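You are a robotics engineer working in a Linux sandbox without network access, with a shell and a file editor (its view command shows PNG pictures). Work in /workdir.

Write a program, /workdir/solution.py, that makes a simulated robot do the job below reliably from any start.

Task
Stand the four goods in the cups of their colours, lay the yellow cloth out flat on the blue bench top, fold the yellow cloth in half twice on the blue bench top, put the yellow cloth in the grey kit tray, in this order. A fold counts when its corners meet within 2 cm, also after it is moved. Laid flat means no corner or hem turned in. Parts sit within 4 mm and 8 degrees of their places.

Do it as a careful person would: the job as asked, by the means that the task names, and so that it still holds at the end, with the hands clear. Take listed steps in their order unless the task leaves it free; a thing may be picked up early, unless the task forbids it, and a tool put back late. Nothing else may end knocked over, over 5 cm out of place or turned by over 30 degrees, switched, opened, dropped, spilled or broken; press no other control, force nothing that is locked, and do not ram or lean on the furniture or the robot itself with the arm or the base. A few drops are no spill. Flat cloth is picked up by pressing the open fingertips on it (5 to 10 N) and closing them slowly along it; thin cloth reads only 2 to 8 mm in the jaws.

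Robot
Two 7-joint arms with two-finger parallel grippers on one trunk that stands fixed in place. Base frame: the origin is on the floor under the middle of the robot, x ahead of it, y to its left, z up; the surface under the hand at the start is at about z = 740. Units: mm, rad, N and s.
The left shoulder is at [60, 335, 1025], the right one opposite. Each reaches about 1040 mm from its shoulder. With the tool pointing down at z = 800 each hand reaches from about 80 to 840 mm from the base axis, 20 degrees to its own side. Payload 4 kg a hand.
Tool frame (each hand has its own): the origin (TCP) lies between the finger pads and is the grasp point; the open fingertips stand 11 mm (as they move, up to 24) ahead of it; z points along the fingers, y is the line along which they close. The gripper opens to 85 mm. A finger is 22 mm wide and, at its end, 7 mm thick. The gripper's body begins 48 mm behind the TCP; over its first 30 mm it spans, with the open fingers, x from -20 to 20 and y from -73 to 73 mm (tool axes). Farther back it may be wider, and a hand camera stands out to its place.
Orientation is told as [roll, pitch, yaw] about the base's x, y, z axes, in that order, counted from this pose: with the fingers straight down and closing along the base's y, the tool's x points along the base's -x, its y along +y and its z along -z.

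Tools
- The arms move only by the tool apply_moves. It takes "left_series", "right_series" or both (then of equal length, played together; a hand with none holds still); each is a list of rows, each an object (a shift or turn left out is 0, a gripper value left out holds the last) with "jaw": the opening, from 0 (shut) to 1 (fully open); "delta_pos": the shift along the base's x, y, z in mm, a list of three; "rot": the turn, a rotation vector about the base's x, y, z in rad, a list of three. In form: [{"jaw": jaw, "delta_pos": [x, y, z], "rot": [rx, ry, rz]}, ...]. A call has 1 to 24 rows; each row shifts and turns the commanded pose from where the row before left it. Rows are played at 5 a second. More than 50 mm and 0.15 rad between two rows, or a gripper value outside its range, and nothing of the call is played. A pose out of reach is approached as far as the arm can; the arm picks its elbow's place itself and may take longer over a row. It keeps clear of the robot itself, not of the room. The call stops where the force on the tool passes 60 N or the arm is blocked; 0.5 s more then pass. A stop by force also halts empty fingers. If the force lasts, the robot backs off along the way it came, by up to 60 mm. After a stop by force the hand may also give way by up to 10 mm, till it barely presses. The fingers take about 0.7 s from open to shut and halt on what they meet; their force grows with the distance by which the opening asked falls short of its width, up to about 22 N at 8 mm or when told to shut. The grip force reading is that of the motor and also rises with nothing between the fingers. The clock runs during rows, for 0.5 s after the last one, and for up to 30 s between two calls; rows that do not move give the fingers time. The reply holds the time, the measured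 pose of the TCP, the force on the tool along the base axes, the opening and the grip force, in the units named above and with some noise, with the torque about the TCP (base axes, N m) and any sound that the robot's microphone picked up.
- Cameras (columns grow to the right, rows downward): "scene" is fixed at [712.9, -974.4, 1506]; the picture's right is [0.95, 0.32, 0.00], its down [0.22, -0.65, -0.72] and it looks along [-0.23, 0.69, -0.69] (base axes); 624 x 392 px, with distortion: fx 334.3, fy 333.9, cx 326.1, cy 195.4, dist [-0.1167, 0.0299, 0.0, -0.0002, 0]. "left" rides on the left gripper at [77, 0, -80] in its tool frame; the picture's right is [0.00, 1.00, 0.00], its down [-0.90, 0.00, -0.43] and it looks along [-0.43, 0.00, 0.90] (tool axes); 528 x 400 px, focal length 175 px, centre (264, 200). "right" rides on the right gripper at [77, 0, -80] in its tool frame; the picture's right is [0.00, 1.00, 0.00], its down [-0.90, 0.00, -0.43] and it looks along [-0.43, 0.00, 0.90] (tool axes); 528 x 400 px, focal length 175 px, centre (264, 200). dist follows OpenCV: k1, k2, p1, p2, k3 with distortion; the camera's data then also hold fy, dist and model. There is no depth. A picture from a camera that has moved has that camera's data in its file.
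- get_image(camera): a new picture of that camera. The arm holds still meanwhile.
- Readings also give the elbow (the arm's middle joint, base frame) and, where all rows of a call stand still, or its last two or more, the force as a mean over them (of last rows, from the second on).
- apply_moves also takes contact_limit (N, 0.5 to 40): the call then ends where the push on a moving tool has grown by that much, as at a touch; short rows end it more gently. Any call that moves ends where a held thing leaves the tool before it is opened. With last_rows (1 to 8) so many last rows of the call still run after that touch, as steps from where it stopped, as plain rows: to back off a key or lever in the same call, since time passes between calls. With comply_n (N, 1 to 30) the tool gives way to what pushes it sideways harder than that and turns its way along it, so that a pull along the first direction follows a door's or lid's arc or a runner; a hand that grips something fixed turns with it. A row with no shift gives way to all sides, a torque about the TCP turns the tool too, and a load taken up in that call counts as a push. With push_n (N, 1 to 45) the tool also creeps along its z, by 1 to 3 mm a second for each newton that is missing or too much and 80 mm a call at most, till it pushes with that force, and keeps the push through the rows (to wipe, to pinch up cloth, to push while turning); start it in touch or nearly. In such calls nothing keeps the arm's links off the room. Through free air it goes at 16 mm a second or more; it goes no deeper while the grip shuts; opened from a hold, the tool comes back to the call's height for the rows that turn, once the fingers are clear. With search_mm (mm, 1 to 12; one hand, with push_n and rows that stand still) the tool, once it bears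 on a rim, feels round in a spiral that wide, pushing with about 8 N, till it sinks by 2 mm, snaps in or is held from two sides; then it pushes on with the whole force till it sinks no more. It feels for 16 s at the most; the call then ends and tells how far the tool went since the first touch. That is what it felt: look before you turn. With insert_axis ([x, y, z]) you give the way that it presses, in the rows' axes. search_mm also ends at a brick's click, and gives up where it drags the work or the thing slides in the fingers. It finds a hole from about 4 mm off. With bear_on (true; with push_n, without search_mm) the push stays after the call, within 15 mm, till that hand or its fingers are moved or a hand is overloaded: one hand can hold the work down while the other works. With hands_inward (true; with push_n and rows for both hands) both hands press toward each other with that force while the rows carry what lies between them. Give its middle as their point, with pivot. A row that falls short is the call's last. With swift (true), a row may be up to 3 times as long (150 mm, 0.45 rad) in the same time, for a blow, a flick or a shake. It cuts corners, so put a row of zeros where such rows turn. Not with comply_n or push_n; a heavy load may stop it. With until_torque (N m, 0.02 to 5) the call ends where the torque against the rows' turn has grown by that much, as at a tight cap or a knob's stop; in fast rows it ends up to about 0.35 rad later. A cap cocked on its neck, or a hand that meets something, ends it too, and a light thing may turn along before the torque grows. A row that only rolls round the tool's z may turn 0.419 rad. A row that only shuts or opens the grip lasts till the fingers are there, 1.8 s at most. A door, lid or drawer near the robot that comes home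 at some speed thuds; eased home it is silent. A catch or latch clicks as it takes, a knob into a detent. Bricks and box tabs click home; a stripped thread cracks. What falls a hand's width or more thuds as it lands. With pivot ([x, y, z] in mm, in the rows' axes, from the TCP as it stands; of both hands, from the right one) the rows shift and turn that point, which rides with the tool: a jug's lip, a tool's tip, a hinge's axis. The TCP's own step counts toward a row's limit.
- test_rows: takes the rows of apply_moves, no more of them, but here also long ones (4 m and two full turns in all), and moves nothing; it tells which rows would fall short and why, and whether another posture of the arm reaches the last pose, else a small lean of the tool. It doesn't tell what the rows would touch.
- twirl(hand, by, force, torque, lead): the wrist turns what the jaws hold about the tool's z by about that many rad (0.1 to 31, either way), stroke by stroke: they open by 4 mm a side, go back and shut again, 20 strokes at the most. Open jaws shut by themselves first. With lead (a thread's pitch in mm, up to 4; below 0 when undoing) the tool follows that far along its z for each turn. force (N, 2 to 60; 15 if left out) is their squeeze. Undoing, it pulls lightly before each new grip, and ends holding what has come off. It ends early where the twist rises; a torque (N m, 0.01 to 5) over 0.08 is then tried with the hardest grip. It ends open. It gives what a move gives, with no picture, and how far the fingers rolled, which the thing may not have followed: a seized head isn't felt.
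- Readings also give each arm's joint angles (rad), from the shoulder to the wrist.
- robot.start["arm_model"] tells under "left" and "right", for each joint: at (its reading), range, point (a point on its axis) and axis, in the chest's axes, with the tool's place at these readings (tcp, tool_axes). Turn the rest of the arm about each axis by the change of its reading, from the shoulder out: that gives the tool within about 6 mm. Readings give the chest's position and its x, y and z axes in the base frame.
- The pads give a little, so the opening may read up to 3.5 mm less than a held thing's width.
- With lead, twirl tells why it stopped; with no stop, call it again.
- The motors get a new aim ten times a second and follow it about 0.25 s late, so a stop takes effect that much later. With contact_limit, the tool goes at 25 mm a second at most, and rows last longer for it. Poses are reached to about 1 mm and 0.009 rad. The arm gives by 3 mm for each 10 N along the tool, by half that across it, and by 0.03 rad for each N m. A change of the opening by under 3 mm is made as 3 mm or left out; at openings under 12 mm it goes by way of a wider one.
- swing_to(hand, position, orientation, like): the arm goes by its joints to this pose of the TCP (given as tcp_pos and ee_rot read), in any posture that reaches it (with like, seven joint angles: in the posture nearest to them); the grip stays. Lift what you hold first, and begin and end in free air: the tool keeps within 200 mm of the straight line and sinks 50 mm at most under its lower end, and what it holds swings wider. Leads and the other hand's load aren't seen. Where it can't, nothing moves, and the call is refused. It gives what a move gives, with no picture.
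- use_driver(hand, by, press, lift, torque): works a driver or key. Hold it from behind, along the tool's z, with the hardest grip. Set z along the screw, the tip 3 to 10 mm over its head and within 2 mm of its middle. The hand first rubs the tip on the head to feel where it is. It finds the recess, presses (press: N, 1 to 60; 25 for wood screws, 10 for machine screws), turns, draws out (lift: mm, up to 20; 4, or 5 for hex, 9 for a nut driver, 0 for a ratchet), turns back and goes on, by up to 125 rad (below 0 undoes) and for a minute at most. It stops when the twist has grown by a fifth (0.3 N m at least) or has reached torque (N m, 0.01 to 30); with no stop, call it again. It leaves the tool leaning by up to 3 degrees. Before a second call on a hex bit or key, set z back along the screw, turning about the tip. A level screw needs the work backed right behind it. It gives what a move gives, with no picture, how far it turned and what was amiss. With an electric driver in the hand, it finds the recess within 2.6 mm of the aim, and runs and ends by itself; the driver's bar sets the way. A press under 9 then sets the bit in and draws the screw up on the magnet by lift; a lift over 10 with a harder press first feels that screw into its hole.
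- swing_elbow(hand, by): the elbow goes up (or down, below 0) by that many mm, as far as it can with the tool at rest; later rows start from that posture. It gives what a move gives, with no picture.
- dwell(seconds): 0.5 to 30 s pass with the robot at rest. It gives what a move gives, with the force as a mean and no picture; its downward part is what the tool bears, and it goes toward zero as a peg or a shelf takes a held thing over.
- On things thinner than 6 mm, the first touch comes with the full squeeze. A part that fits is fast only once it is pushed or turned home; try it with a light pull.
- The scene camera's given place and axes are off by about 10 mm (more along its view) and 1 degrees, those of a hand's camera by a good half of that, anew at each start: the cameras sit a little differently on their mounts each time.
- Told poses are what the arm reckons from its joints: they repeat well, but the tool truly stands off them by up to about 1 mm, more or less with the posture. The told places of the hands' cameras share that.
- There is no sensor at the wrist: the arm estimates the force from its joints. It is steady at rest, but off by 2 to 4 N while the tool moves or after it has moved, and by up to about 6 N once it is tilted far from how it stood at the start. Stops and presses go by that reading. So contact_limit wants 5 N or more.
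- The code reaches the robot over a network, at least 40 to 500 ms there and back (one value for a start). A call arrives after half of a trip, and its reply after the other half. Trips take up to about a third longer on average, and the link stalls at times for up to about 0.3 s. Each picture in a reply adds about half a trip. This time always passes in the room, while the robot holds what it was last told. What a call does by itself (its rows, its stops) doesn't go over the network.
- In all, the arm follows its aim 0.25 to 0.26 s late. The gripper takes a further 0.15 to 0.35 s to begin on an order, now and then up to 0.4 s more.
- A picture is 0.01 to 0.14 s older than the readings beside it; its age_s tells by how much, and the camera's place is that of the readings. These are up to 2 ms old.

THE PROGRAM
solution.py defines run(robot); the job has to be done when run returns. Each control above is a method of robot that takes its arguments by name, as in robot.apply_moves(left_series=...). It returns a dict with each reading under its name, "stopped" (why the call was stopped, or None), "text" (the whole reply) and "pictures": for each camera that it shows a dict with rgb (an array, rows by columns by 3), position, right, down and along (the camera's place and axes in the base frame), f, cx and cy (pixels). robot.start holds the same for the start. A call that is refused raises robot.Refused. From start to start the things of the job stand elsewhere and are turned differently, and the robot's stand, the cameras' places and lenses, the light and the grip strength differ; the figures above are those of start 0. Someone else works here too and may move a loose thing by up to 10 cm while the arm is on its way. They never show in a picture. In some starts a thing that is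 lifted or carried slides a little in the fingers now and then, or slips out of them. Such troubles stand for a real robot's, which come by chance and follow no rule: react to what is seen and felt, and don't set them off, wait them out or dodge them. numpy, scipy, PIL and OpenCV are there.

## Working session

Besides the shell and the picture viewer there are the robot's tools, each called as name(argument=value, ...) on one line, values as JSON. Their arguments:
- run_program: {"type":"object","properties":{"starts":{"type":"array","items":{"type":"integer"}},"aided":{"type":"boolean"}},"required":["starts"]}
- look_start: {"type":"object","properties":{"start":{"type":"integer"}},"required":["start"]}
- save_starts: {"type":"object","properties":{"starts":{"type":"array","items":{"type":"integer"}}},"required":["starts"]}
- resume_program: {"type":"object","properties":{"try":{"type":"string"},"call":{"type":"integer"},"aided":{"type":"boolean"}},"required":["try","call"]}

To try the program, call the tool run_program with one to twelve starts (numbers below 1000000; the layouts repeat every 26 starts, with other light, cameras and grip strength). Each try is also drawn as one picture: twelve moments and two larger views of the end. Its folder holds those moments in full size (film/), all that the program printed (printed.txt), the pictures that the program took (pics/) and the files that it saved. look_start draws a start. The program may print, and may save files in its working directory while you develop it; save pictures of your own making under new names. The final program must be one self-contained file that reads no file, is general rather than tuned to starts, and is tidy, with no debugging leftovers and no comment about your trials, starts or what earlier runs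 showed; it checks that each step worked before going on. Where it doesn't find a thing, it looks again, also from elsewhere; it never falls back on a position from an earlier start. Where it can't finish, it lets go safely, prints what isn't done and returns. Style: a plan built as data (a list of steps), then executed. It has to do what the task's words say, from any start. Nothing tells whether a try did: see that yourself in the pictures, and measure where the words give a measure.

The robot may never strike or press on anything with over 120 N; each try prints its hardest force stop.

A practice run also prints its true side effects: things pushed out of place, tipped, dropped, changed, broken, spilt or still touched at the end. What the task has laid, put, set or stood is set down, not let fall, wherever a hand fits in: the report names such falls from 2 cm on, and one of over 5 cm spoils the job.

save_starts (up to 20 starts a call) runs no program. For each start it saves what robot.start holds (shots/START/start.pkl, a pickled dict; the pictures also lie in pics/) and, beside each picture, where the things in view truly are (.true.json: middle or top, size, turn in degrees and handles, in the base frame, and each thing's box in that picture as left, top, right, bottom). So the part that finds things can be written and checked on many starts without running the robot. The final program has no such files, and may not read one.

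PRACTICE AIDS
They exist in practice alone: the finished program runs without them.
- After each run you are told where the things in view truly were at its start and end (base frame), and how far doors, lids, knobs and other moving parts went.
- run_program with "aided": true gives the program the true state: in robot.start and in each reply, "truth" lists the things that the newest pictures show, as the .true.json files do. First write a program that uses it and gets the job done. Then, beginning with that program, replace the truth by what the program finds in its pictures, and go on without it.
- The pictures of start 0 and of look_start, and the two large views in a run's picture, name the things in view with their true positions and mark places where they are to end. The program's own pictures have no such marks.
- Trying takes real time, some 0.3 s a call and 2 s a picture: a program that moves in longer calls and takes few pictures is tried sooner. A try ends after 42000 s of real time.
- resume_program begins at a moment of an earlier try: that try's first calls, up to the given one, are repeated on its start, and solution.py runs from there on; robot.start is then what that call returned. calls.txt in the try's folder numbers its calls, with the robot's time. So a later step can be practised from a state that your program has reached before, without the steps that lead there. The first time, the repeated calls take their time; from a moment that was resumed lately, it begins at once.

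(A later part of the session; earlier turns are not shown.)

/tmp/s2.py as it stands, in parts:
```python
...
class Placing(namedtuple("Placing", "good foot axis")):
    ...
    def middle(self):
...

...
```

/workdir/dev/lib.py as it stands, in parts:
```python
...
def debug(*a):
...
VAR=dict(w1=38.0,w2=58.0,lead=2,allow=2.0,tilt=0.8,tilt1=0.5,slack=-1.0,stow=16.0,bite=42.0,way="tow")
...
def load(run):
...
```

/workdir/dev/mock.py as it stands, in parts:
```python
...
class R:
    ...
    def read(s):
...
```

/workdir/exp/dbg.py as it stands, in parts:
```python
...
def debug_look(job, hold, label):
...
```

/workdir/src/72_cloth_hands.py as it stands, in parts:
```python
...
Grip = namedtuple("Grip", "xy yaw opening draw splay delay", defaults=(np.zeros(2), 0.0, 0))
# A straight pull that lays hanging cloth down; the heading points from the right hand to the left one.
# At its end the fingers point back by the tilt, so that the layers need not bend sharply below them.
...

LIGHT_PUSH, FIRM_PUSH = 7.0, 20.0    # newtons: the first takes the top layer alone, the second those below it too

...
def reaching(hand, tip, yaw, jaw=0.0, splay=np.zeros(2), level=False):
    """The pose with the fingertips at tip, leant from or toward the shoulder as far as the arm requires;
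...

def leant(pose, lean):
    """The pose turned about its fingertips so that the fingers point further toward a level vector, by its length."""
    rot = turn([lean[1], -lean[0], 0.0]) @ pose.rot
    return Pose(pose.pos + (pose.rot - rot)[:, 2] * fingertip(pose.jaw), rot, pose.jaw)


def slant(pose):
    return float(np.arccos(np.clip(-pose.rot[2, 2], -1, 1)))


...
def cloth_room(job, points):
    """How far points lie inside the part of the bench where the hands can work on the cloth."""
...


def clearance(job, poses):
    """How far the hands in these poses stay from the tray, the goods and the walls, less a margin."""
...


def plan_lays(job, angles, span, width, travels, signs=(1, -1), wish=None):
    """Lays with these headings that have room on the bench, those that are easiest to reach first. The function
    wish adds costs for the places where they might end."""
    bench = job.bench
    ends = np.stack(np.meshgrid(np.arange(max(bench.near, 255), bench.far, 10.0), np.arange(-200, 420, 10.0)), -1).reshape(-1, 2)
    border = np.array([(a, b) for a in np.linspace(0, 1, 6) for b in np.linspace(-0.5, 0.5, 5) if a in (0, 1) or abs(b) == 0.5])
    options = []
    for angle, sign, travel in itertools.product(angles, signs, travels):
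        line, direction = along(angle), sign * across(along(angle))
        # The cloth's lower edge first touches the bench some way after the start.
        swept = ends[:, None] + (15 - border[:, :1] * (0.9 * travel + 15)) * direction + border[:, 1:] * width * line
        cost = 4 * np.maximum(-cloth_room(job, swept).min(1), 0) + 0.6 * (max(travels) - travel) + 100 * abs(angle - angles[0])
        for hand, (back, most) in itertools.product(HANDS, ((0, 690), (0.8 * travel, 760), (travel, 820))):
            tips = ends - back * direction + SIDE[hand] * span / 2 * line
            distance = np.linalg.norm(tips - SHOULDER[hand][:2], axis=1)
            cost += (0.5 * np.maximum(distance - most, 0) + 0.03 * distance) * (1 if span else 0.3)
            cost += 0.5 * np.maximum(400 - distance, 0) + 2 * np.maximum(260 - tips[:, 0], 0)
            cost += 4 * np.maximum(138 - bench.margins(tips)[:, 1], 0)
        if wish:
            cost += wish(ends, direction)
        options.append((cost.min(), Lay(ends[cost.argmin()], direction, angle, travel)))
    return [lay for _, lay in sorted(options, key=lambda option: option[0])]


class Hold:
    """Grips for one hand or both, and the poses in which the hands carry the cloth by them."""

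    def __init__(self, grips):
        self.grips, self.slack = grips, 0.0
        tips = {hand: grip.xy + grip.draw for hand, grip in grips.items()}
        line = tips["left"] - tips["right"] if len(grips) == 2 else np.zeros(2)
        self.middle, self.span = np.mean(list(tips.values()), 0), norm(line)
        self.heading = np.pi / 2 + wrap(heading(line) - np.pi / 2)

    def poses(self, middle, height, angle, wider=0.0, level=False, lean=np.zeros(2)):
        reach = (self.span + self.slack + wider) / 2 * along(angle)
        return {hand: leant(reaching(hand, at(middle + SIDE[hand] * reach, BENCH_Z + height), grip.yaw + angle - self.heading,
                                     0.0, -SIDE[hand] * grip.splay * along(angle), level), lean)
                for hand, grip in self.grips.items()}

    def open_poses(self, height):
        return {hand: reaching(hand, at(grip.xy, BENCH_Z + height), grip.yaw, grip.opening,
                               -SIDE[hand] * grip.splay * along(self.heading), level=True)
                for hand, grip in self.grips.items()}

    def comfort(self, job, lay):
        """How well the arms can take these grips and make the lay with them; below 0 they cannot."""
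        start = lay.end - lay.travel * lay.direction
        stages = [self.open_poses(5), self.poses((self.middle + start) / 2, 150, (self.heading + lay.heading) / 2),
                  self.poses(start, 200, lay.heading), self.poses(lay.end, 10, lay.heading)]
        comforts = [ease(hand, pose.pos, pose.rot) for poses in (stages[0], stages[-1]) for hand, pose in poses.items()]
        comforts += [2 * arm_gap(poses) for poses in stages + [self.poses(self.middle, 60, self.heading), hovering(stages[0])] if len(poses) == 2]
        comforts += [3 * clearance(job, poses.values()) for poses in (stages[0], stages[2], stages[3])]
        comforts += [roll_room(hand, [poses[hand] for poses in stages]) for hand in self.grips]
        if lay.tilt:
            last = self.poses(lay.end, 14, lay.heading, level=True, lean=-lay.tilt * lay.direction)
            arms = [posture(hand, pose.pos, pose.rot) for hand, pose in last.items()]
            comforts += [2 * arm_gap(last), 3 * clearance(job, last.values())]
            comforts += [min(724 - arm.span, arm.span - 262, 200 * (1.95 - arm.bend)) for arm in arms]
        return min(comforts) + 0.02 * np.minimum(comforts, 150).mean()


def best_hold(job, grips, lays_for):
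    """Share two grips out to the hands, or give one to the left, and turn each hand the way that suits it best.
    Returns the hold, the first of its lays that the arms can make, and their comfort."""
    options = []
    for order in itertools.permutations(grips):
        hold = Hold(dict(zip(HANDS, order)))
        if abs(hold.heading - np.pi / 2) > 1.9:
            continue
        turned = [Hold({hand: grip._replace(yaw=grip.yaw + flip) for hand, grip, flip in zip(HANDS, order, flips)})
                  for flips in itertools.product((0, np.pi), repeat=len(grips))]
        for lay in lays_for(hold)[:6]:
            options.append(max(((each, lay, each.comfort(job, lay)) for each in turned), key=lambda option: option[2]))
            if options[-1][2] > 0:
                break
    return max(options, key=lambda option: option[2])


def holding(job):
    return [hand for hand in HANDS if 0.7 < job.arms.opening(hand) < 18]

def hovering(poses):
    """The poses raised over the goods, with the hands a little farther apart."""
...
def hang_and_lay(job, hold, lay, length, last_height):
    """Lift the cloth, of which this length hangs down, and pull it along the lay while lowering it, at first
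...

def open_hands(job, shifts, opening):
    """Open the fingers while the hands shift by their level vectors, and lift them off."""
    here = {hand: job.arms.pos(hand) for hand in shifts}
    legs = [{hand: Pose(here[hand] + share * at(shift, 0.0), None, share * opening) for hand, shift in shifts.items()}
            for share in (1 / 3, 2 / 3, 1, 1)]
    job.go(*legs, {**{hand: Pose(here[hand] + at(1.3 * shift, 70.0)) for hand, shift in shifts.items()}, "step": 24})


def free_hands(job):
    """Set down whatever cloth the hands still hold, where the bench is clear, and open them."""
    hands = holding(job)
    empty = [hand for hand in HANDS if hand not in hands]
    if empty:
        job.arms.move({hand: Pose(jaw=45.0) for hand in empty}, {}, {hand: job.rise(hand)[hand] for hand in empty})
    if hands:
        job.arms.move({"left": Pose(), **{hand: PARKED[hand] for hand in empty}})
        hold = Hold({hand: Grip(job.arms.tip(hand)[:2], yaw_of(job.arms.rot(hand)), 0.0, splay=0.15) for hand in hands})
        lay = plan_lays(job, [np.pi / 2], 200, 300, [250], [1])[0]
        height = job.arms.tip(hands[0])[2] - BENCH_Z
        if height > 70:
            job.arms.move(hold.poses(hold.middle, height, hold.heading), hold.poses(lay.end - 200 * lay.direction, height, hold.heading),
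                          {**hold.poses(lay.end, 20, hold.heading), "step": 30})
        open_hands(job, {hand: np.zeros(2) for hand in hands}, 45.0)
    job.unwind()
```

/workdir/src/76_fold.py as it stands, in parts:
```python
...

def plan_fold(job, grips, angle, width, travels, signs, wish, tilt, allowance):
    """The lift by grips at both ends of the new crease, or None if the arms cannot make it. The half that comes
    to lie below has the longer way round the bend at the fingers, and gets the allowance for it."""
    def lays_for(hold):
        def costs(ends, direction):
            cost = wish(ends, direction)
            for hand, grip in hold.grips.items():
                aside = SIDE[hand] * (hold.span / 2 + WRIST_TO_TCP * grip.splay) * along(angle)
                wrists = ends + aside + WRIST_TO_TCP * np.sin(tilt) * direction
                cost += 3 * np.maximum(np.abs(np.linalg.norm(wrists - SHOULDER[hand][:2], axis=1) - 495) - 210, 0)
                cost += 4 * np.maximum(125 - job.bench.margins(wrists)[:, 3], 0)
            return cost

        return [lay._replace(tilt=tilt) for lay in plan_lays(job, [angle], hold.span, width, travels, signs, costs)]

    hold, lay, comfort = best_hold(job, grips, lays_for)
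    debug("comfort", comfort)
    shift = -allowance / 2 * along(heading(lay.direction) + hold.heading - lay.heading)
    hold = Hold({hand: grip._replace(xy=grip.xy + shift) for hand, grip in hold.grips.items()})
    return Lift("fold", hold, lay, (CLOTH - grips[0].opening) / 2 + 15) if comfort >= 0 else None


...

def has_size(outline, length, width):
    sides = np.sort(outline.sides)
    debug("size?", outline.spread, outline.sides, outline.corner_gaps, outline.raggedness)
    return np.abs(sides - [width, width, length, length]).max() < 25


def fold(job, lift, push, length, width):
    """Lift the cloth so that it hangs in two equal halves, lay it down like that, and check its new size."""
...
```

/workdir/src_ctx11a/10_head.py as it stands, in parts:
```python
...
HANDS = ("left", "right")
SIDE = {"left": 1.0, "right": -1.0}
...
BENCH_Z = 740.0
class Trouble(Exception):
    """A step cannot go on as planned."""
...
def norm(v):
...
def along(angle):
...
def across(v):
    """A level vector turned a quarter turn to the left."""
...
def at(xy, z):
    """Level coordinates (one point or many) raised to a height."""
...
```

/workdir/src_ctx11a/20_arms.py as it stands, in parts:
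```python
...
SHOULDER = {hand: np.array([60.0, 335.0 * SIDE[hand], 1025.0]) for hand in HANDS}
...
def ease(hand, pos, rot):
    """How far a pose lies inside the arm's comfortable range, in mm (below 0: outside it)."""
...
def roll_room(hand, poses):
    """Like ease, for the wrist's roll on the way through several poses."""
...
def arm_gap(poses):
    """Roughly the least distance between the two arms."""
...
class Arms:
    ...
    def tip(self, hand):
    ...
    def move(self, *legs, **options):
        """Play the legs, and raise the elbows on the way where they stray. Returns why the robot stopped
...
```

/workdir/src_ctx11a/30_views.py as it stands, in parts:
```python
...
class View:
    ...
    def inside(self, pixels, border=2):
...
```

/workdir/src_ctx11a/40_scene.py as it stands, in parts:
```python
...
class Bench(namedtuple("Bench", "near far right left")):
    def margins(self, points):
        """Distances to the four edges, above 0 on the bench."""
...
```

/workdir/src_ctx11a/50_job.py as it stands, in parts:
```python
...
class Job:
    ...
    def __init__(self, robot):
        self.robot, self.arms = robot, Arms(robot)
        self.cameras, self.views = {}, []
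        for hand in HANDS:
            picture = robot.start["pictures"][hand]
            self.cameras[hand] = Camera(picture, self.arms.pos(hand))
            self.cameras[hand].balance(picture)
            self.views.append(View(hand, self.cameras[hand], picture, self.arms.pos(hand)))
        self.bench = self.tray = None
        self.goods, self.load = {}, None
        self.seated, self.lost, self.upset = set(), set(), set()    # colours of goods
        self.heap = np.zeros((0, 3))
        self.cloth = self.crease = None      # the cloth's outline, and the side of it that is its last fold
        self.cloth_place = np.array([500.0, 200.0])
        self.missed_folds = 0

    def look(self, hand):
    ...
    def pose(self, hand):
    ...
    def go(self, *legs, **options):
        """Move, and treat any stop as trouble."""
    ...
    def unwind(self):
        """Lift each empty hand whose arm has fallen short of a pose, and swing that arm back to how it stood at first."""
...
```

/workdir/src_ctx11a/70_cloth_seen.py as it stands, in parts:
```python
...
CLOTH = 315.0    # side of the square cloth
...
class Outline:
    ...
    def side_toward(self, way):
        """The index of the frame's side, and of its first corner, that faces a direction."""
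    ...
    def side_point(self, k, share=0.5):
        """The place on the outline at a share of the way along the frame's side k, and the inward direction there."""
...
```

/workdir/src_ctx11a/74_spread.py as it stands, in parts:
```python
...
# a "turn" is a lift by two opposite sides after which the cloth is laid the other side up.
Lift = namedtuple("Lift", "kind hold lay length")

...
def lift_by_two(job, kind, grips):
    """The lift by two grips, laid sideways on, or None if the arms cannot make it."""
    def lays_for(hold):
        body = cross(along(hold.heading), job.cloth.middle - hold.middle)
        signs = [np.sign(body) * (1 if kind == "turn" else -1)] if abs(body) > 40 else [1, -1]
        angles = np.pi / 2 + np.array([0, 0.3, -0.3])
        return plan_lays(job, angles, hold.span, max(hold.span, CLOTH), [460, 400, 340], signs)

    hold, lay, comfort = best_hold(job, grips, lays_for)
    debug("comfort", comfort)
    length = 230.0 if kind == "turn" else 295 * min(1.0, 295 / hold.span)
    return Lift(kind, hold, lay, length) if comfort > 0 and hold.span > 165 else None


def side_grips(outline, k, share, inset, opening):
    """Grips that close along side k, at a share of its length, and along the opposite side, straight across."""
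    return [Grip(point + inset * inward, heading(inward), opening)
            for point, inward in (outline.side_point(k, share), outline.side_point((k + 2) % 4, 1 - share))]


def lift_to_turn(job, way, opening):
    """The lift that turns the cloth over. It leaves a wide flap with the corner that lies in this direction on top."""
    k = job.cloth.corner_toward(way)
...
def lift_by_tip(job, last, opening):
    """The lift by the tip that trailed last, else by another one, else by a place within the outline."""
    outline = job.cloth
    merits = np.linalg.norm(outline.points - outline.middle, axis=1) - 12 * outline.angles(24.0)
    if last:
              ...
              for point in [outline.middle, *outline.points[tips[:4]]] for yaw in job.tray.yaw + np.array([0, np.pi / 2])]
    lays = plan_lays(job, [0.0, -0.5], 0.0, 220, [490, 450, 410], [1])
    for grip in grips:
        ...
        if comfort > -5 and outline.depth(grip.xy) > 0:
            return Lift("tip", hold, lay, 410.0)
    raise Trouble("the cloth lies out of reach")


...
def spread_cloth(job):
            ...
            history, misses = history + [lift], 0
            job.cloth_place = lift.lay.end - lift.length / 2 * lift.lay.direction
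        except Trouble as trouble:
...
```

```bash
cd /workdir && cp -r src src_ctx12 && cat dev/mkstate.py exp/r4.py exp/r6.py exp/state.py | cut -c1-260 && cat dev/t56.py | cut -c1-260 && sed -n 1,60p src/40_scene.py
```

```text
# usage: mkstate.py RUN... -> exp/state.py (job state for resume_program; chosen by matching the wrist camera's lens)
import sys; sys.path.insert(0,'/workdir/dev'); from lib import *
S=[]
for run in sys.argv[1:]:
    L,cams,V,b,t=loadc(run)
    v=[v for v in V if v.hand=='right'][-1] if any(v.hand=='right' for v in V) else None
    tr=[thing(v.truth,'kit tray') for v in V if thing(v.truth,'kit tray')]
    if tr: t=Tray(tr[-1]['centre'][0],tr[-1]['centre'][1],np.radians(tr[-1]['yaw']+90))
    S.append(dict(run=run,cams={h:{k:np.asarray(x).tolist() for k,x in vars(c).items()} for h,c in cams.items()},bench=list(map(float,b)),tray=list(map(float,t))))
open('/workdir/exp/state.py','w').write(f'_STATES = {S!r}\n'+'''
def _resume(self, robot):
    self.robot, self.arms, self.views = robot, Arms(robot), []
    if 'left_tcp_pos' not in robot.start: self.arms.call('dwell', seconds=0.5)
    def gap(s):
        return sum(norm(Camera(pics[h], self.arms.pos(h)).mount - s['cams'][h]['mount']) for h in pics)
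    pics = {h: robot.get_image(camera=h)['pictures'][h] for h in HANDS} if len(_STATES) > 1 else {}
    s = min(_STATES, key=gap); note('state of', s['run'], [round(gap(s), 2) for s in _STATES])
    self.cameras = {}
    for h in HANDS:
        self.cameras[h] = Camera.__new__(Camera); vars(self.cameras[h]).update({k: np.array(x, np.float32 if k == 'gain' else float) for k, x in s['cams'][h].items()})
    self.bench, self.tray = Bench(*s['bench']), Tray(*s['tray'])
    self.goods, self.seated, self.lost, self.heap = {}, set(GOODS), set(), np.zeros((0, 3))
    set_tray(self, self.tray)
    for k, x in globals().get('_EXTRA', {}).items(): setattr(self, k, x)
Job.__init__ = _resume
''')
_EXTRA = dict(cloth_place=np.array([520.0, 40.0]), missed_folds=0, crease=np.array([-0.34, 0.94]), load=None)
def first_tip(job):
    look_at_cloth(job); lift = next_lift(job, [], 0, None); debug_hold(lift.hold, lift.lay, lift.kind)
    if pinch(job, lift.hold): hang_and_lay(job, lift.hold, lift.lay, lift.length, 12.0)
    free_hands(job); look_at_cloth(job)
PLAN[:] = [Step('look', look_at_cloth, free_hands, 0, 1)] + [s._replace(tries=1) for s in PLAN[4:6]] + [Step('tip', first_tip, free_hands, 0, 1)]
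_EXTRA = dict(cloth_place=np.array([520.0, 40.0]), missed_folds=0, crease=None, load=None)
def trial(job):
    job.cloth_place = job.tray.point(CLOTH_BAY, 0) - 250 * along(job.tray.yaw - np.pi / 2); look_at_cloth(job)
    stow_moves(job, V)
PLAN[:] = [Step('trial', trial, free_hands, 0, 1)]
_STATES = [{'run': '027_start72', 'cams': {'left': {'mount': [-1.1231299999999944, -35.65522999999992, -104.54955000000011], 'fix': [3.241330930069707, 4.637897969095412, 5.730388388747496, 0.002007366579147971, -0.0042667916167606285, 0.00599380382553805, -0.

def _resume(self, robot):
    self.robot, self.arms, self.views = robot, Arms(robot), []
    if 'left_tcp_pos' not in robot.start: self.arms.call('dwell', seconds=0.5)
    def gap(s):
        return sum(norm(Camera(pics[h], self.arms.pos(h)).mount - s['cams'][h]['mount']) for h in pics)
    pics = {h: robot.get_image(camera=h)['pictures'][h] for h in HANDS} if len(_STATES) > 1 else {}
    s = min(_STATES, key=gap); note('state of', s['run'], [round(gap(s), 2) for s in _STATES])
    self.cameras = {}
    for h in HANDS:
        self.cameras[h] = Camera.__new__(Camera); vars(self.cameras[h]).update({k: np.array(x, np.float32 if k == 'gain' else float) for k, x in s['cams'][h].items()})
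    self.bench, self.tray = Bench(*s['bench']), Tray(*s['tray'])
    self.goods, self.seated, self.lost, self.heap = {}, set(GOODS), set(), np.zeros((0, 3))
    set_tray(self, self.tray)
    for k, x in globals().get('_EXTRA', {}).items(): setattr(self, k, x)
Job.__init__ = _resume
import sys; sys.path.insert(0,'/workdir/dev'); from lib import *
import lib; lib.VAR['tilt']=0.5
job=Job.__new__(Job); job.goods,job.missed_folds={},0
_bh=best_hold
def bh(job,grips,lf):
    h,lay,c=_bh(job,grips,lf)
    last = h.poses(lay.end, 14, lay.heading, level=True, lean=-lay.tilt * lay.direction); arms = [posture(hand, pose.pos, pose.rot) for hand, pose in last.items()]
    print('   ',lay.end,lay.travel,'c %.0f gap %.0f'%(c,2*arm_gap(last)),[(round(a.span),round(a.bend,2)) for a in arms],[p.rot[:2,2] for p in last.values()]); return h,lay,c
lib.best_hold=bh
for near in (216,266):
 for by in (-55,-5,95):
  job.bench,job.tray=Bench(near,near+578,by-549,by+549),Tray(near+199,by-290,0)
  for sgn in (1,-1):
    dd=sgn*across(along(0.35)); print(near,by,sgn,end='')
    c=np.array([480,by+160]); P=[c+dd*a*79+across(dd)*bb*157 for a,bb in ((-1,-1),(1,-1),(1,1),(-1,1))]
    job.cloth=Outline(np.concatenate([np.linspace(a,bb,60,endpoint=False) for a,bb in zip(P,np.roll(P,-1,0))])); job.crease=dd
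    lib.VAR['tilt']=0.5; l=plan_second_fold(job)
# ---------------------------------------------------------------- bench, tray and calibration

TRAY_HALF = np.array([143.0, 108.0])     # along and across the tray
TRAY_FLOOR_Z, TRAY_RIM_Z, CUP_RIM_Z = BENCH_Z + 4, BENCH_Z + 30, BENCH_Z + 24
CUP_ROW, CLOTH_BAY = 106.0, -36.0        # along the tray, from its middle
# Place across the tray and radius of the middle of the rim.
CUPS = {"purple": (-81.1, 16.7), "red": (-24.1, 23.7), "orange": (28.9, 14.7), "teal": (78.9, 19.75)}


class Tray(namedtuple("Tray", "x y yaw")):
    def point(self, ahead, left):
        return np.array([self.x, self.y]) + ahead * along(self.yaw) + left * across(along(self.yaw))

    def local(self, points):
        return (np.asarray(points)[..., :2] - [self.x, self.y]) @ np.array([along(self.yaw), across(along(self.yaw))]).T

    def distance(self, points):
        """Level distance to the tray's outer wall, below 0 inside it."""
        over = np.abs(self.local(points)) - TRAY_HALF
        return np.linalg.norm(np.maximum(over, 0), axis=-1) + np.minimum(over.max(-1), 0)

    def cup(self, colour):
        return self.point(CUP_ROW, CUPS[colour][0])


class Bench(namedtuple("Bench", "near far right left")):
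    def margins(self, points):
        """Distances to the four edges, above 0 on the bench."""
        x, y = np.asarray(points)[..., 0], np.asarray(points)[..., 1]
        return np.stack([x - self.near, self.far - x, y - self.right, self.left - y], -1)


def spot_cups(view):
    """Search a whole picture for the row of cups. Returns the rough tray and the pixel of each cup seen."""
    cell, half = 2.0, 230
    origin = view.eye[:2] - cell * half
    grid = origin + cell * np.stack(np.meshgrid(*[np.arange(2 * half)] * 2), -1)
    pixels = view.project(at(grid, CUP_RIM_Z)).astype(np.float32)
    peaks = {}
    for colour, (_, radius) in CUPS.items():
        top = cv2.remap(view.mask(colour) * view.hsv[..., 2] ** 2, pixels, None, cv2.INTER_LINEAR)
        distance = cell * np.hypot(*np.mgrid[-15:16, -15:16])
        rim, hole = np.exp(-0.5 * ((distance - radius) / 2.0) ** 2), distance < 0.6 * radius
        match = cv2.filter2D(top, -1, (rim / rim.sum() - 0.7 * hole / hole.sum()).astype(np.float32))
        rows, columns = np.nonzero((match == cv2.dilate(match, disc(6))) & (match > 0.015))
        order = np.argsort(-match[rows, columns])[:5]
        peaks[colour] = [(grid[r, c], match[r, c]) for r, c in zip(rows[order], columns[order])]
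    best, best_score = None, 0.0
    for first, second in itertools.combinations(CUPS, 2):
        for (a, _), (b, _) in itertools.product(peaks[first], peaks[second]):
            step = (b - a) / (CUPS[second][0] - CUPS[first][0])
            if abs(norm(step) - 1) > 0.13:
                continue
            seen = {colour: (place, match) for colour in CUPS for place, match in peaks[colour]
                    if norm(a + step * (CUPS[colour][0] - CUPS[first][0]) - place) < 7}
            score = sum(np.sqrt(match) for _, match in seen.values())
            if len(seen) >= 3 and score > best_score:
                ahead = -across(unit(step))
                middle = a - step * CUPS[first][0] - CUP_ROW * ahead
                best_score = score
```

```bash
cd /workdir && cat dev/lib.py | cut -c1-220; cat exp/pic.py | cut -c1-220; cat dev/story.py | cut -c1-240
```

```text
import glob,pickle,sys,time,os
os.environ.setdefault('OMP_NUM_THREADS','1'); os.environ.setdefault('OPENBLAS_NUM_THREADS','1')
exec(compile('\n\n'.join(open(f).read() for f in sorted(glob.glob('/workdir/src/*.py'))),'sol','exec'))
def debug(*a):
    if os.environ.get("D"): print("   ",*a)
VAR=dict(w1=38.0,w2=58.0,lead=2,allow=2.0,tilt=0.8,tilt1=0.5,slack=-1.0,stow=16.0,bite=42.0,way="tow")
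def unevenness(o): return max((1-o.spread)/0.035,(CLOTH-o.sides.min())/12,o.corner_gaps.max()/10,o.raggedness/8)
np.set_printoptions(precision=2,suppress=True,linewidth=200)
def load(run):
    L=pickle.load(open(f'/workdir/runs/{run}/log.pkl','rb')); st=L[0][1]; cams={}; V=[]
    for h in HANDS:
        if os.path.exists(f'/workdir/runs/{run}/job.pkl'):
            cams[h]=Camera.__new__(Camera); vars(cams[h]).update(pickle.load(open(f'/workdir/runs/{run}/job.pkl','rb'))['cams'][h])
        else: cams[h]=Camera(st['pictures'][h],np.array(st[h+'_tcp_pos'])); cams[h].balance(st['pictures'][h])
    last=None
    for i,e in enumerate(L):
        r=e[1]
        if 'left_tcp_pos' in r: last=r
        for h in HANDS:
            if h in r.get('pictures',{}) and last:
                v=View(h,cams[h],r['pictures'][h],last[h+'_tcp_pos']); v.i=i; v.state=last; v.truth=r.get('truth'); V.append(v)
    return L,cams,V
def thing(T,n,key='centre'):
    for t in T or []:
        if n in t['name'] and key in t: return t
def bgr(v): return np.clip(v.rgb[:,:,::-1]*255,0,255).astype('uint8').copy()
def tile(ims,cols,out='/workdir/view/a.png',sc=1):
    ims=[cv2.resize(i,None,fx=sc,fy=sc,interpolation=cv2.INTER_AREA if sc<1 else cv2.INTER_CUBIC) for i in ims]
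    h=max(i.shape[0] for i in ims); w=max(i.shape[1] for i in ims)
    ims=[cv2.copyMakeBorder(i,0,h-i.shape[0],0,w-i.shape[1],0) for i in ims]
    while len(ims)%cols: ims.append(np.zeros_like(ims[0]))
    cv2.imwrite(out,np.vstack([np.hstack(ims[i:i+cols]) for i in range(0,len(ims),cols)]))
_cal={}
def loadc(run):
    L,cams,V=load(run); f=f'/workdir/runs/{run}/fix.pkl'
    if os.path.exists(f'/workdir/runs/{run}/job.pkl'):
        j=pickle.load(open(f'/workdir/runs/{run}/job.pkl','rb')); return L,cams,V,Bench(*j['bench']),Tray(*j['tray'])
    if not os.path.exists(f):
        k=next((i for i in range(2,len(V)-7) if [v.hand for v in V[i:i+8]]==['left','right']*4),None)
        b,t,a=calibrate(V[k:k+8],cams); pickle.dump(({h:cams[h].fix for h in cams},tuple(b),tuple(t)),open(f,'wb'))
    fx,b,t=pickle.load(open(f,'rb'))
    for h in cams: cams[h].fix=fx[h]
    return L,cams,V,Bench(*b),Tray(*t)
def topview(v,c=None,half=230,cell=1.0,z=743,marks=True):
    t=thing(v.truth,'cloth')
    if c is None: c=np.array(t['centre'][:2])
    g=np.arange(half,-half,-cell); G=np.stack(np.meshgrid(g,g,indexing='ij'),-1)+c
    im=cv2.remap(bgr(v),v.project(at(G,z)).astype('float32'),None,cv2.INTER_CUBIC)
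    if t and marks:
        for k,p in enumerate(t['own_corners']):
            q=v.on_level(v.project(np.array(p)),z); px=((c+half-q)/cell)[::-1].astype(int)
            cv2.circle(im,tuple(map(int,px)),4,(0,0,255) if p[2]<748 else (255,0,255),1); cv2.putText(im,str(k),(int(px[0])+5,int(px[1])-5),0,0.4,(0,0,0),1)
    return im
def draw_outline(im,o,c,half=230,frame=True):
    px=lambda q:tuple(int(round(x)) for x in (c+half-q)[::-1])
    for p in o.points[::2]: cv2.circle(im,px(p),0,(0,0,0),-1)
    for k in o.corners: cv2.circle(im,px(o.points[k]),6,(255,255,255),1)
    if frame:
        for k in range(4): cv2.line(im,px(o.frame[k-1]),px(o.frame[k]),(0,255,0),1)
def draw_grips(im,grips,c,half=230):
    for h,g in grips.items():
        a=along(g.yaw); n=across(a)
        for s in (-1,1):
            q=np.array([g.xy+a*u+n*s*(g.opening/2+w) for u,w in ((-11,0),(11,0),(11,7),(-11,7))])
            cv2.polylines(im,[np.round((c+half-q)[:,::-1]).astype(np.int32)],True,(0,0,255) if h=='right' else (255,0,0),2)
# extra pictures for developing the fold checks
_hang = hang_and_lay
def hang_and_lay(job, hold, lay, length, last_height):
    if last_height != 12.0:
        for hand in HANDS: job.look(hand)
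        note('pic pinch', len(_LOG) - 1)
    _hang(job, hold, lay, length, last_height)
def low_look(job, xy, yaw, hand, distance=115, pitch=-0.7):
    rot = tool(yaw, pitch)
    pose = Pose(at(xy - distance * along(yaw), BENCH_Z) - rot @ np.array([77.0, 0, -80]), rot, JAW_MAX)
    pose = pose._replace(pos=pose.pos + UP * (BENCH_Z + 24 - hand_corners(pose)[:, 2].min()))
    up = pose._replace(pos=pose.pos + 110 * UP)
    if min(ease(hand, p.pos, p.rot) for p in (pose, up)) > 10 and clearance(job, [pose]) > 5 and job.bench.left - posture(hand, pose.pos, rot).wrist[1] > 130 and arm_gap(with_parked({hand: pose})) > 40:
        job.shift({**with_parked({hand: pose}), hand: up}); job.go({hand: pose}, {}); job.look(hand)
        note('pic low', len(_LOG) - 1)
        job.go({hand: up})
        return True
_fold = fold
def fold(job, lift, push, length, width):
    try: _fold(job, lift, push, length, width)
    finally:
        if job.cloth.spread < 0.6 and not holding(job):
            c = np.array(truth(job)['own_corners'])[:, :2]
            spots = [c.mean(0)] if length < 200 else [c[np.argmax(c[:, 0])], c[np.argmin(c[:, 0])]]
            for xy in spots:
                job.shift(with_parked({'left': overhead(np.minimum(xy, [job.bench.far - 100, 999]), 190)})); job.look('left'); note('pic top', len(_LOG) - 1)
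_slide = slide_cloth
def slide_cloth(job, goal, way):
    _slide(job, goal, way)
    if job.cloth.spread > 0.4: return
    xy = np.array(truth(job)['own_corners'])[:, :2].mean(0)
    job.shift(with_parked({'left': overhead(xy, 190)})); job.look('left'); note('pic top', len(_LOG) - 1)
    out = heading(xy - job.cloth.middle)
    any(low_look(job, xy, out + np.pi + d, 'left') for d in (0, 0.4, -0.4, 0.8, -0.8))
_stow = stow_cloth
def stow_cloth(job):
    try: _stow(job)
    finally:
        if not holding(job):
            xy = np.array(truth(job)['own_corners'])[:, :2].mean(0)
            if job.tray.distance(xy) < 0:
                pose = viewpoint('right', xy, 885.0, facing('right', xy, 0.5), 0.1)
                job.look_from('right', pose); note('pic tray', len(_LOG) - 1)
PLAN[5] = PLAN[5]._replace(action=stow_cloth)
# usage: story.py NNN : one line per start with the sequence of actions and the unevenness after each
import sys,re,glob; sys.path.insert(0,'/workdir/dev'); from lib import *
def events(run):
    L,cams,V,b,t=loadc(run); txt=open(f'/workdir/runs/{run}/dbg.txt').read().split('\n'); out=[]; act=dict(kind='start'); var={}
    for l in txt:
        m=re.match(r'## (seen|folded|stowed) call (\d+)',l)
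        if m:
            v=[v for v in V if v.i<=int(m[2])][-1]; o,_=trace_cloth(v); tr=thing(v.truth,'cloth','own_corners')
            out.append(dict(act,label=m[1],o=o,v=v,c=np.array(tr['own_corners']) if tr else None,t=v.state['t'])); act=dict(kind='-')
        elif l.startswith('## var'): var=eval(l[7:],{'np':np})
        elif l.startswith('## hold'):
            m=re.match(r"## hold \d+ (\{.*?\}) span (\S+) lay \[.*?\] \[(.*?)\] (\d+) (\w+) slack (\S+)",l)
            act=dict(kind=m[5],var=var,grips=eval(m[1],{'np':np}),span=float(m[2]),d=np.array(m[3].split(),float),travel=int(m[4]),slack=float(m[6]))
        elif l.startswith('## stroke'): w=np.array(eval(re.match(r'## stroke (\[.*\]) comfort',l)[1])); act=dict(kind='tow' if len(w)==2 else 'b' if len(w[0])==3 else 'g',ways=w)
        elif l.startswith('## corner') and out: out[-1].setdefault('close',[]).append([float(x) for x in l.split()[2:]])
        elif 'pinched' in l:
            act['jaws']=eval(re.search(r'\[.*?\]',l)[0])
            if min(act['jaws'])<=0.7 or max(act['jaws'])>=18: act['kind']+='MISS'
        elif 'another try' in l: act['kind']+='!'+l.split(': ',1)[1][:22].replace(' ','_')
        elif l.startswith('## Could not') or l.startswith('## goods failed'): act['kind']+='!!'+l.split(':',1)[-1][1:26].replace(' ','_')
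    return out
if __name__=='__main__':
    for d in sorted(glob.glob(f'/workdir/runs/{sys.argv[1]}_start*')):
        E=events(os.path.basename(d)); s=''
        for i,e in enumerate(E):
            if not e['o']: s+=' none'; continue
            u=unevenness(e['o']); k=e['kind']; k={'turn':'U','tip':'T','length':'L','edge':'E','tow':'w','start':'S'}.get(k,k)
            if k=='E' and e['var'].get('kind'): k+=e['var']['kind'][0]+str(int(e['var']['flap']))+':'
            if e['label']!='seen' and e['c'] is not None:
                D=np.sort([norm(a-b) for a,b in itertools.combinations(e['c'],2)]); s+=f" {e['label'][0].upper()}{k if '!' in k else ''}["+('%.0f,%.0f'%tuple(D[:2]) if e['o'].spread>0.4 else '%.0f'%D[-1])+']'; continue
            if i+1<len(E) and E[i+1]['label']=='folded': k+='<%.0f>'%min(norm(e['c'][0]-e['c'][2]),norm(e['c'][1]-e['c'][3]))
            s+=f" {k}{e['o'].spread*100:.0f}"+('{%s}'%','.join('%.0f'%x[2] for x in e['close']) if 'close' in e else '')
        print(os.path.basename(d)[4:],'t%d-%d'%(E[0]['t'],E[-1]['t']) if E else '',s)
```

```bash
cd /workdir && cat > dev/t60.py <<'E'
import sys,re,glob
import numpy as np, itertools
for d in sorted(glob.glob('/workdir/runs/0[45]*_start*')):
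    prev=None
    for l in open(d+'/dbg.txt'):
        m=re.match(r'## (seen|folded|stowed|turned) call (\d+) (\[\[.*?\]\]) (\[.*?\])',l)
        if m:
            D=sorted(eval(m[4]))
            if m[1]=='turned' and D[-1]>200: print(d[-11:],m[2],prev,D)
            prev=D
E
python3 dev/t60.py; grep -n "near" runs/052_start9*/dbg.txt | head -3; for s in 88 89 90 91 92 93 94 95 96 97 98 99; do python3 -c "
import pickle;j=pickle.load(open('runs/052_start$s/job.pkl','rb'));print($s,[round(x) for x in j['bench']],[round(x,2) for x in j['tray']])" 2>/dev/null; done
```

```text
88 [215, 793, -554, 544] [np.float64(367.33), np.float64(-103.04), np.float64(-1.47)]
89 [417, 994, -555, 543] [np.float64(615.46), np.float64(-294.83), np.float64(0.0)]
90 [317, 894, -455, 642] [np.float64(515.04), np.float64(-194.65), np.float64(0.0)]
91 [364, 943, -605, 495] [np.float64(564.65), np.float64(-345.57), np.float64(-0.0)]
92 [366, 944, -556, 544] [np.float64(564.51), np.float64(-295.93), np.float64(0.0)]
93 [315, 894, -556, 545] [np.float64(515.28), np.float64(-295.85), np.float64(0.0)]
94 [215, 794, -556, 543] [np.float64(415.51), np.float64(-296.11), np.float64(-0.0)]
95 [316, 895, -605, 495] [np.float64(515.31), np.float64(-344.86), np.float64(0.0)]
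96 [215, 793, -555, 544] [np.float64(414.73), np.float64(-295.46), np.float64(0.0)]
97 [416, 995, -605, 493] [np.float64(615.55), np.float64(-345.3), np.float64(-0.0)]
98 [316, 895, -605, 493] [np.float64(515.64), np.float64(-345.13), np.float64(0.0)]
99 [417, 995, -555, 543] [np.float64(615.01), np.float64(-295.11), np.float64(0.0)]
```

```bash
cd /workdir && python3 - <<'E'
import re
p='src/72_cloth_hands.py'; s=open(p).read()
old=s[s.index("# A straight pull that lays"):s.index("LIGHT_PUSH, FIRM_PUSH")]
new='''# A place on the hands' way: the middle between them, their height, the heading from the right hand to the left one,
# and how many mm a row they go there.
Stop = namedtuple("Stop", "middle height heading step", defaults=(25,))


class Lay(namedtuple("Lay", "stops direction")):
    """The way on which hanging cloth is laid down, and the direction in which it is pulled at the end."""

    @property
    def end(self):
        return self.stops[-1].middle

    @property
    def heading(self):
        return self.stops[-1].heading


STAND_FRONT = 160.0                  # the robot's own stand reaches this far ahead
'''
s=s.replace(old,new)
old=s[s.index("def leant("):s.index("def slant(")]
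s=s.replace(old,'')
old=s[s.index("def plan_lays("):s.index("class Hold:")]
new='''def plan_landings(job, angles, span, width, length, travels, signs=(1, -1), wish=None):
    """Lays with these headings that have room on the bench, those that are easiest to reach first. They pull the
    cloth along while lowering it, at first so gently that the bench draws its lower edge back. The function wish
    adds costs for the places where they might end."""
    bench = job.bench
    ends = np.stack(np.meshgrid(np.arange(max(bench.near, 255), bench.far, 10.0), np.arange(-200, 420, 10.0)), -1).reshape(-1, 2)
    border = np.array([(a, b) for a in np.linspace(0, 1, 6) for b in np.linspace(-0.5, 0.5, 5) if a in (0, 1) or abs(b) == 0.5])
    options = []
    for angle, sign, travel in itertools.product(angles, signs, travels):
        line, direction = along(angle), sign * across(along(angle))
        # The cloth's lower edge first touches the bench some way after the start.
        swept = ends[:, None] + (15 - border[:, :1] * (0.9 * travel + 15)) * direction + border[:, 1:] * width * line
        cost = 4 * np.maximum(-cloth_room(job, swept).min(1), 0) + 0.6 * (max(travels) - travel) + 100 * abs(angle - angles[0])
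        for hand, (back, most) in itertools.product(HANDS, ((0, 690), (0.8 * travel, 760), (travel, 820))):
            tips = ends - back * direction + SIDE[hand] * span / 2 * line
            distance = np.linalg.norm(tips - SHOULDER[hand][:2], axis=1)
            cost += (0.5 * np.maximum(distance - most, 0) + 0.03 * distance) * (1 if span else 0.3)
            cost += 0.5 * np.maximum(400 - distance, 0) + 2 * np.maximum(260 - tips[:, 0], 0)
            cost += 4 * np.maximum(138 - bench.margins(tips)[:, 1], 0)
        if wish:
            cost += wish(ends, direction)
        knee = 0.7 * length
        bend = min(1.15 * knee, 0.62 * travel)
        way = [(travel, length + 15, 40), (bend, knee, 25), ((bend + 25) / 2, knee / 2 + 14, 25), (25, 25, 25), (0, 11, 15)]
        stops = [Stop(ends[cost.argmin()] - back * direction, height, angle, step) for back, height, step in way]
        options.append((cost.min(), Lay(stops, direction)))
    return [lay for _, lay in sorted(options, key=lambda option: option[0])]


def plan_drags(job, span, width, length, margins, swings=(0.0,)):
    """Lays that lower the cloth in front of the bench and draw it up over the edge, which keeps it taut all the way,
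    until it lies a margin inside. Then the left hand swings on round the right one."""
    near, lays = job.bench.near, []
    drop = near - min(50.0, (near - STAND_FRONT) / 2)
    swept = np.array([(x, y) for x in np.linspace(near + 20, near + length + 30, 10) for y in (-width / 2, width / 2)])
    lanes = [y for y in np.arange(0.0, 400, 10) if cloth_room(job, swept + [0, y]).min() > -10]
    for y, margin, swing in itertools.product(lanes[:7:6], margins, swings):
        way = [(drop, length + 15, 40), (drop, length - 50, 25), (near - 5, 30, 30), (near + length + margin - 15, 16, 20)]
        stops = [Stop(np.array([x, y]), height, np.pi / 2, step) for x, height, step in way]
        pivot = stops[-1].middle + [15, -span / 2]
        stops += [Stop(pivot + span / 2 * along(angle), 11, angle, 20) for angle in np.pi / 2 - np.arange(0, swing + 0.01, 0.2)]
        lays.append(Lay(stops, -across(along(stops[-1].heading))))
    return lays


'''
s=s.replace(old,new)
old=s[s.index("    def poses(self, middle, height"):s.index("    def open_poses(")]
new='''    def poses(self, stop, wider=0.0):
        reach = (self.span + self.slack + wider) / 2 * along(stop.heading)
        return {hand: reaching(hand, at(stop.middle + SIDE[hand] * reach, BENCH_Z + stop.height),
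                               grip.yaw + stop.heading - self.heading, 0.0,
                               -SIDE[hand] * grip.splay * along(stop.heading), level=stop.height < 28)
                for hand, grip in self.grips.items()}

    def leg(self, stop, wider=0.0):
        return {**self.poses(stop, wider), "step": stop.step}

'''
s=s.replace(old,new)
old=s[s.index("        start = lay.end - lay.travel * lay.direction\n        stages"):s.index("        return min(comforts) + 0.02")]
new='''        first, taken = lay.stops[0], self.open_poses(5)
        aloft = [self.poses(Stop((self.middle + first.middle) / 2, 150, (self.heading + first.heading) / 2)),
                 self.poses(first._replace(height=200))]
        low = [self.poses(stop) for stop in lay.stops if stop.height <= 30]
        comforts = [ease(hand, pose.pos, pose.rot) for poses in [taken] + low for hand, pose in poses.items()]
        comforts += [3 * clearance(job, poses.values()) for poses in (taken, aloft[1], low[0], low[-1])]
        comforts += [roll_room(hand, [poses[hand] for poses in [taken] + aloft + low]) for hand in self.grips]
        if len(self.grips) == 2:
            others = [hovering(taken), self.poses(Stop(self.middle, 60, self.heading))]
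            comforts += [2 * arm_gap(poses) for poses in [taken, low[0], low[-1]] + aloft + others]
'''
s=s.replace(old,new)
s=s.replace("        for lay in lays_for(hold)[:6]:","        for lay in lays_for(hold)[:8]:")
old=s[s.index("def hang_and_lay("):s.index("def open_hands(")]
new='''def hang_and_lay(job, hold, lay):
    """Lift the cloth until it hangs free, and lay it down."""
    first = lay.stops[0]
    legs = [hold.leg(Stop(hold.middle, 27, hold.heading), -hold.slack)]
    for share in np.linspace(0, 1, 5)[1:]:
        stop = Stop(hold.middle + share ** 2 * (first.middle - hold.middle), 50 + (first.height - 50) * min(1.5 * share, 1),
                    hold.heading + share * (first.heading - hold.heading), first.step)
        legs.append(hold.leg(stop, (share - 1) * hold.slack))
    job.overhang = first.middle[0] < job.bench.near
    for part in (legs + [{"rows": 4}], map(hold.leg, lay.stops[1:])):
        job.go(*part)
        debug_look(job, hold, "hanging")
        if set(holding(job)) != set(hold.grips):
            raise Trouble("the cloth slipped out of the fingers")
    job.overhang = False


'''
s=s.replace(old,new)
old=s[s.index("        lay = plan_lays(job, [np.pi / 2], 200"):s.index("        open_hands(job, {hand: np.zeros(2) for hand in hands}, 45.0)")]
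new='''        height = max(job.arms.tip(hands[0])[2] - BENCH_Z, 250.0 * job.overhang)
        if height > 70:
            lay = plan_landings(job, [np.pi / 2], 200, 300, height, [300], [1])[0]
            job.arms.move(*(hold.leg(stop._replace(heading=hold.heading)) for stop in [Stop(hold.middle, height, 0.0)] + lay.stops))
'''
s=s.replace(old,new)
s=s.replace("    job.unwind()\n","    job.overhang = False\n    job.unwind()\n") 
open(p,'w').write(s)

p='src/50_job.py'; s=open(p).read()
s=s.replace("        self.missed_folds = 0\n","        self.overhang = False                # whether held cloth may hang beyond the bench's edge\n        self.missed_folds = 0\n")
open(p,'w').write(s)

p='src/74_spread.py'; s=open(p).read()
s=s.replace('Lift = namedtuple("Lift", "kind hold lay length")','Lift = namedtuple("Lift", "kind hold lay")')
old=s[s.index("        angles = np.pi / 2 + np.array([0, 0.3, -0.3])"):s.index("def side_grips(")]
new='''        length = 230.0 if kind == "turn" else 295 * min(1.0, 295 / hold.span)
        width, angles = max(hold.span, CLOTH), np.pi / 2 + np.array([0, 0.3, -0.3])
        may_drag = kind == "edge" and job.cloth.spread > 0.8 and -1 in signs
        drags = plan_drags(job, hold.span, width, 305.0, (60, 35)) if may_drag else []
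        return drags + plan_landings(job, angles, hold.span, width, length, [460, 400, 340], signs)

    hold, lay, comfort = best_hold(job, grips, lays_for)
    debug("comfort", comfort)
    return Lift(kind, hold, lay) if comfort > 0 and hold.span > 165 else None


'''
s=s.replace(old,new)
s=s.replace("lays = plan_lays(job, [0.0, -0.5], 0.0, 220, [490, 450, 410], [1])","lays = plan_landings(job, [0.0, -0.5], 0.0, 220, 410.0, [490, 450, 410], [1])")
s=s.replace('return Lift("tip", hold, lay, 410.0)','return Lift("tip", hold, lay)')
s=s.replace("hang_and_lay(job, lift.hold, lift.lay, lift.length, 12.0)","hang_and_lay(job, lift.hold, lift.lay)")
s=s.replace("job.cloth_place = lift.lay.end - lift.length / 2 * lift.lay.direction",'job.cloth_place = lift.lay.end - (205 if lift.kind == "tip" else 140) * lift.lay.direction')
open(p,'w').write(s)
E
grep -n "plan_lays\|\.travel\|\.tilt\|lift.length" src/*.py exp/dbg.py exp/pic.py | cut -c1-170
```

```text
src/50_job.py:111:        self.go(*self.travel(hand, pose), {})
src/76_fold.py:16:        return [lay._replace(tilt=tilt) for lay in plan_lays(job, [angle], hold.span, width, travels, signs, costs)]
src/76_fold.py:69:    hang_and_lay(job, hold, lay, hanging, 9.0 + 5 * lay.tilt)
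src/76_fold.py:70:    open_hands(job, {hand: 28 * lay.direction for hand in HANDS}, 50.0 - 40 * lay.tilt)
exp/dbg.py:20:    note('hold', len(_LOG) - 1, {h: [*np.round(g.xy, 1).tolist(), round(float(g.yaw), 2), g.opening] for h, g in hold.grips.items()}, 'span', hold.span, 'la
```

```bash
cd /workdir && python3 - <<'E'
p='src/72_cloth_hands.py'; s=open(p).read()
s=s.replace('''class Lay(namedtuple("Lay", "stops direction")):
    """The way on which hanging cloth is laid down, and the direction in which it is pulled at the end."""''','''class Lay(namedtuple("Lay", "stops direction over_edge")):
    """The way on which hanging cloth is laid down, the direction in which it is pulled at the end,
    and whether it is drawn over the bench's edge."""''')
s=s.replace("Lay(stops, direction)))","Lay(stops, direction, False)))").replace("-across(along(stops[-1].heading))))","-across(along(stops[-1].heading)), True))")
s=s.replace("    job.overhang = first.middle[0] < job.bench.near\n","    job.overhang = lay.over_edge\n")
s=s.replace("    return max(options, key=lambda option: option[2])\n\n\ndef holding","    return max(options, key=lambda option: (option[2] > 0 and option[1].over_edge, option[2]))\n\n\ndef holding")
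open(p,'w').write(s)

p='src/76_fold.py'; s=open(p).read()
old=s[s.index("def plan_fold("):s.index("def has_size(")]
new='''def plan_fold(job, grips, width, swing, allowance):
    """The lift by grips at both ends of the new crease, or None if the arms cannot make it. The half that comes
    to lie below has the longer way round the bend at the fingers, and gets the allowance for it."""
    length = (CLOTH - grips[0].opening) / 2 + 15
    hold, lay, comfort = best_hold(job, grips, lambda hold: plan_drags(job, hold.span, width, length, (15,), (swing,)))
    debug("comfort", comfort)
    shift = allowance / 2 * across(along(hold.heading))
    hold = Hold({hand: grip._replace(xy=grip.xy + shift) for hand, grip in hold.grips.items()})
    return Lift("fold", hold, lay) if comfort >= 0 else None


def plan_first_fold(job):
    """Swung round at the end, the cloth lies right for both hands at the next fold."""
    sides = np.roll(job.cloth.frame, -1, 0) - job.cloth.frame
    grips = side_grips(job.cloth, int(abs(sides[0, 1]) > abs(sides[1, 1])), 0.5, 12.0, min(VAR["w1"] + 20 * job.missed_folds, 78.0))
    return next(filter(None, (plan_fold(job, grips, CLOTH, swing, VAR["allow1"]) for swing in (VAR["swing"], 0.0))), None)


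def plan_second_fold(job):
    """At the open side the fingertips stand level and well inside the edges, so that they hold both layers;
    the hand at the first crease leans out of the way."""
    grips = []
    for way, inset, splay, delay in ((-job.crease, 25.0, 0.0, VAR["lead"]), (job.crease, 17.0, 0.33, 0)):
        point, inward = job.cloth.side_point(job.cloth.side_toward(way))
        grips.append(Grip(point + inset * inward, heading(inward), VAR["w2"], splay=splay, delay=delay))
    return plan_fold(job, grips, CLOTH / 2, 0.0, VAR["allow2"])


'''
s=s.replace(old,new)
open(p,'w').write(s)
s=open('dev/lib.py').read()
import re
s=re.sub(r'VAR=dict\(.*\)','VAR=dict(w1=38.0,w2=58.0,lead=2,allow1=4.0,allow2=6.0,swing=1.0,slack=-1.0,stow=16.0,bite=42.0,way="tow")',s,1)
open('dev/lib.py','w').write(s)
E
python3 - <<'E'
import json,glob
for n in range(26):
    f=glob.glob(f'/workdir/shots/{n}/pics/*scene*.true.json')[0]; T=json.load(open(f)); T=T if isinstance(T,list) else T.get('things',T)
    g=lambda k:[t for t in T if k in t['name']][0]
    if n==0: print([t['name'] for t in T]); print(g('bench'))
    print(n,[round(x) for x in g('bench').get('centre',g('bench').get('top'))[:2]],[round(x) for x in g('kit tray')['centre'][:2]],round(g('kit tray')['yaw']),end=' | ')
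E
```

```text
['teal spray bottle', 'orange keyboard brush', 'red air blower', 'purple swab tube', 'yellow cloth', 'blue bench top', 'grey kit tray', 'grey kit tray']
{'name': 'blue bench top', 'top': [555.0, -55.0, 740.0], 'size': [1090.0, 570.0], 'yaw': -90.0}<stdin>:46: DeprecationWarning: 'count' is passed as positional argument
Traceback (most recent call last):
  File "<stdin>", line 6, in <module>
KeyError: 'centre'
```

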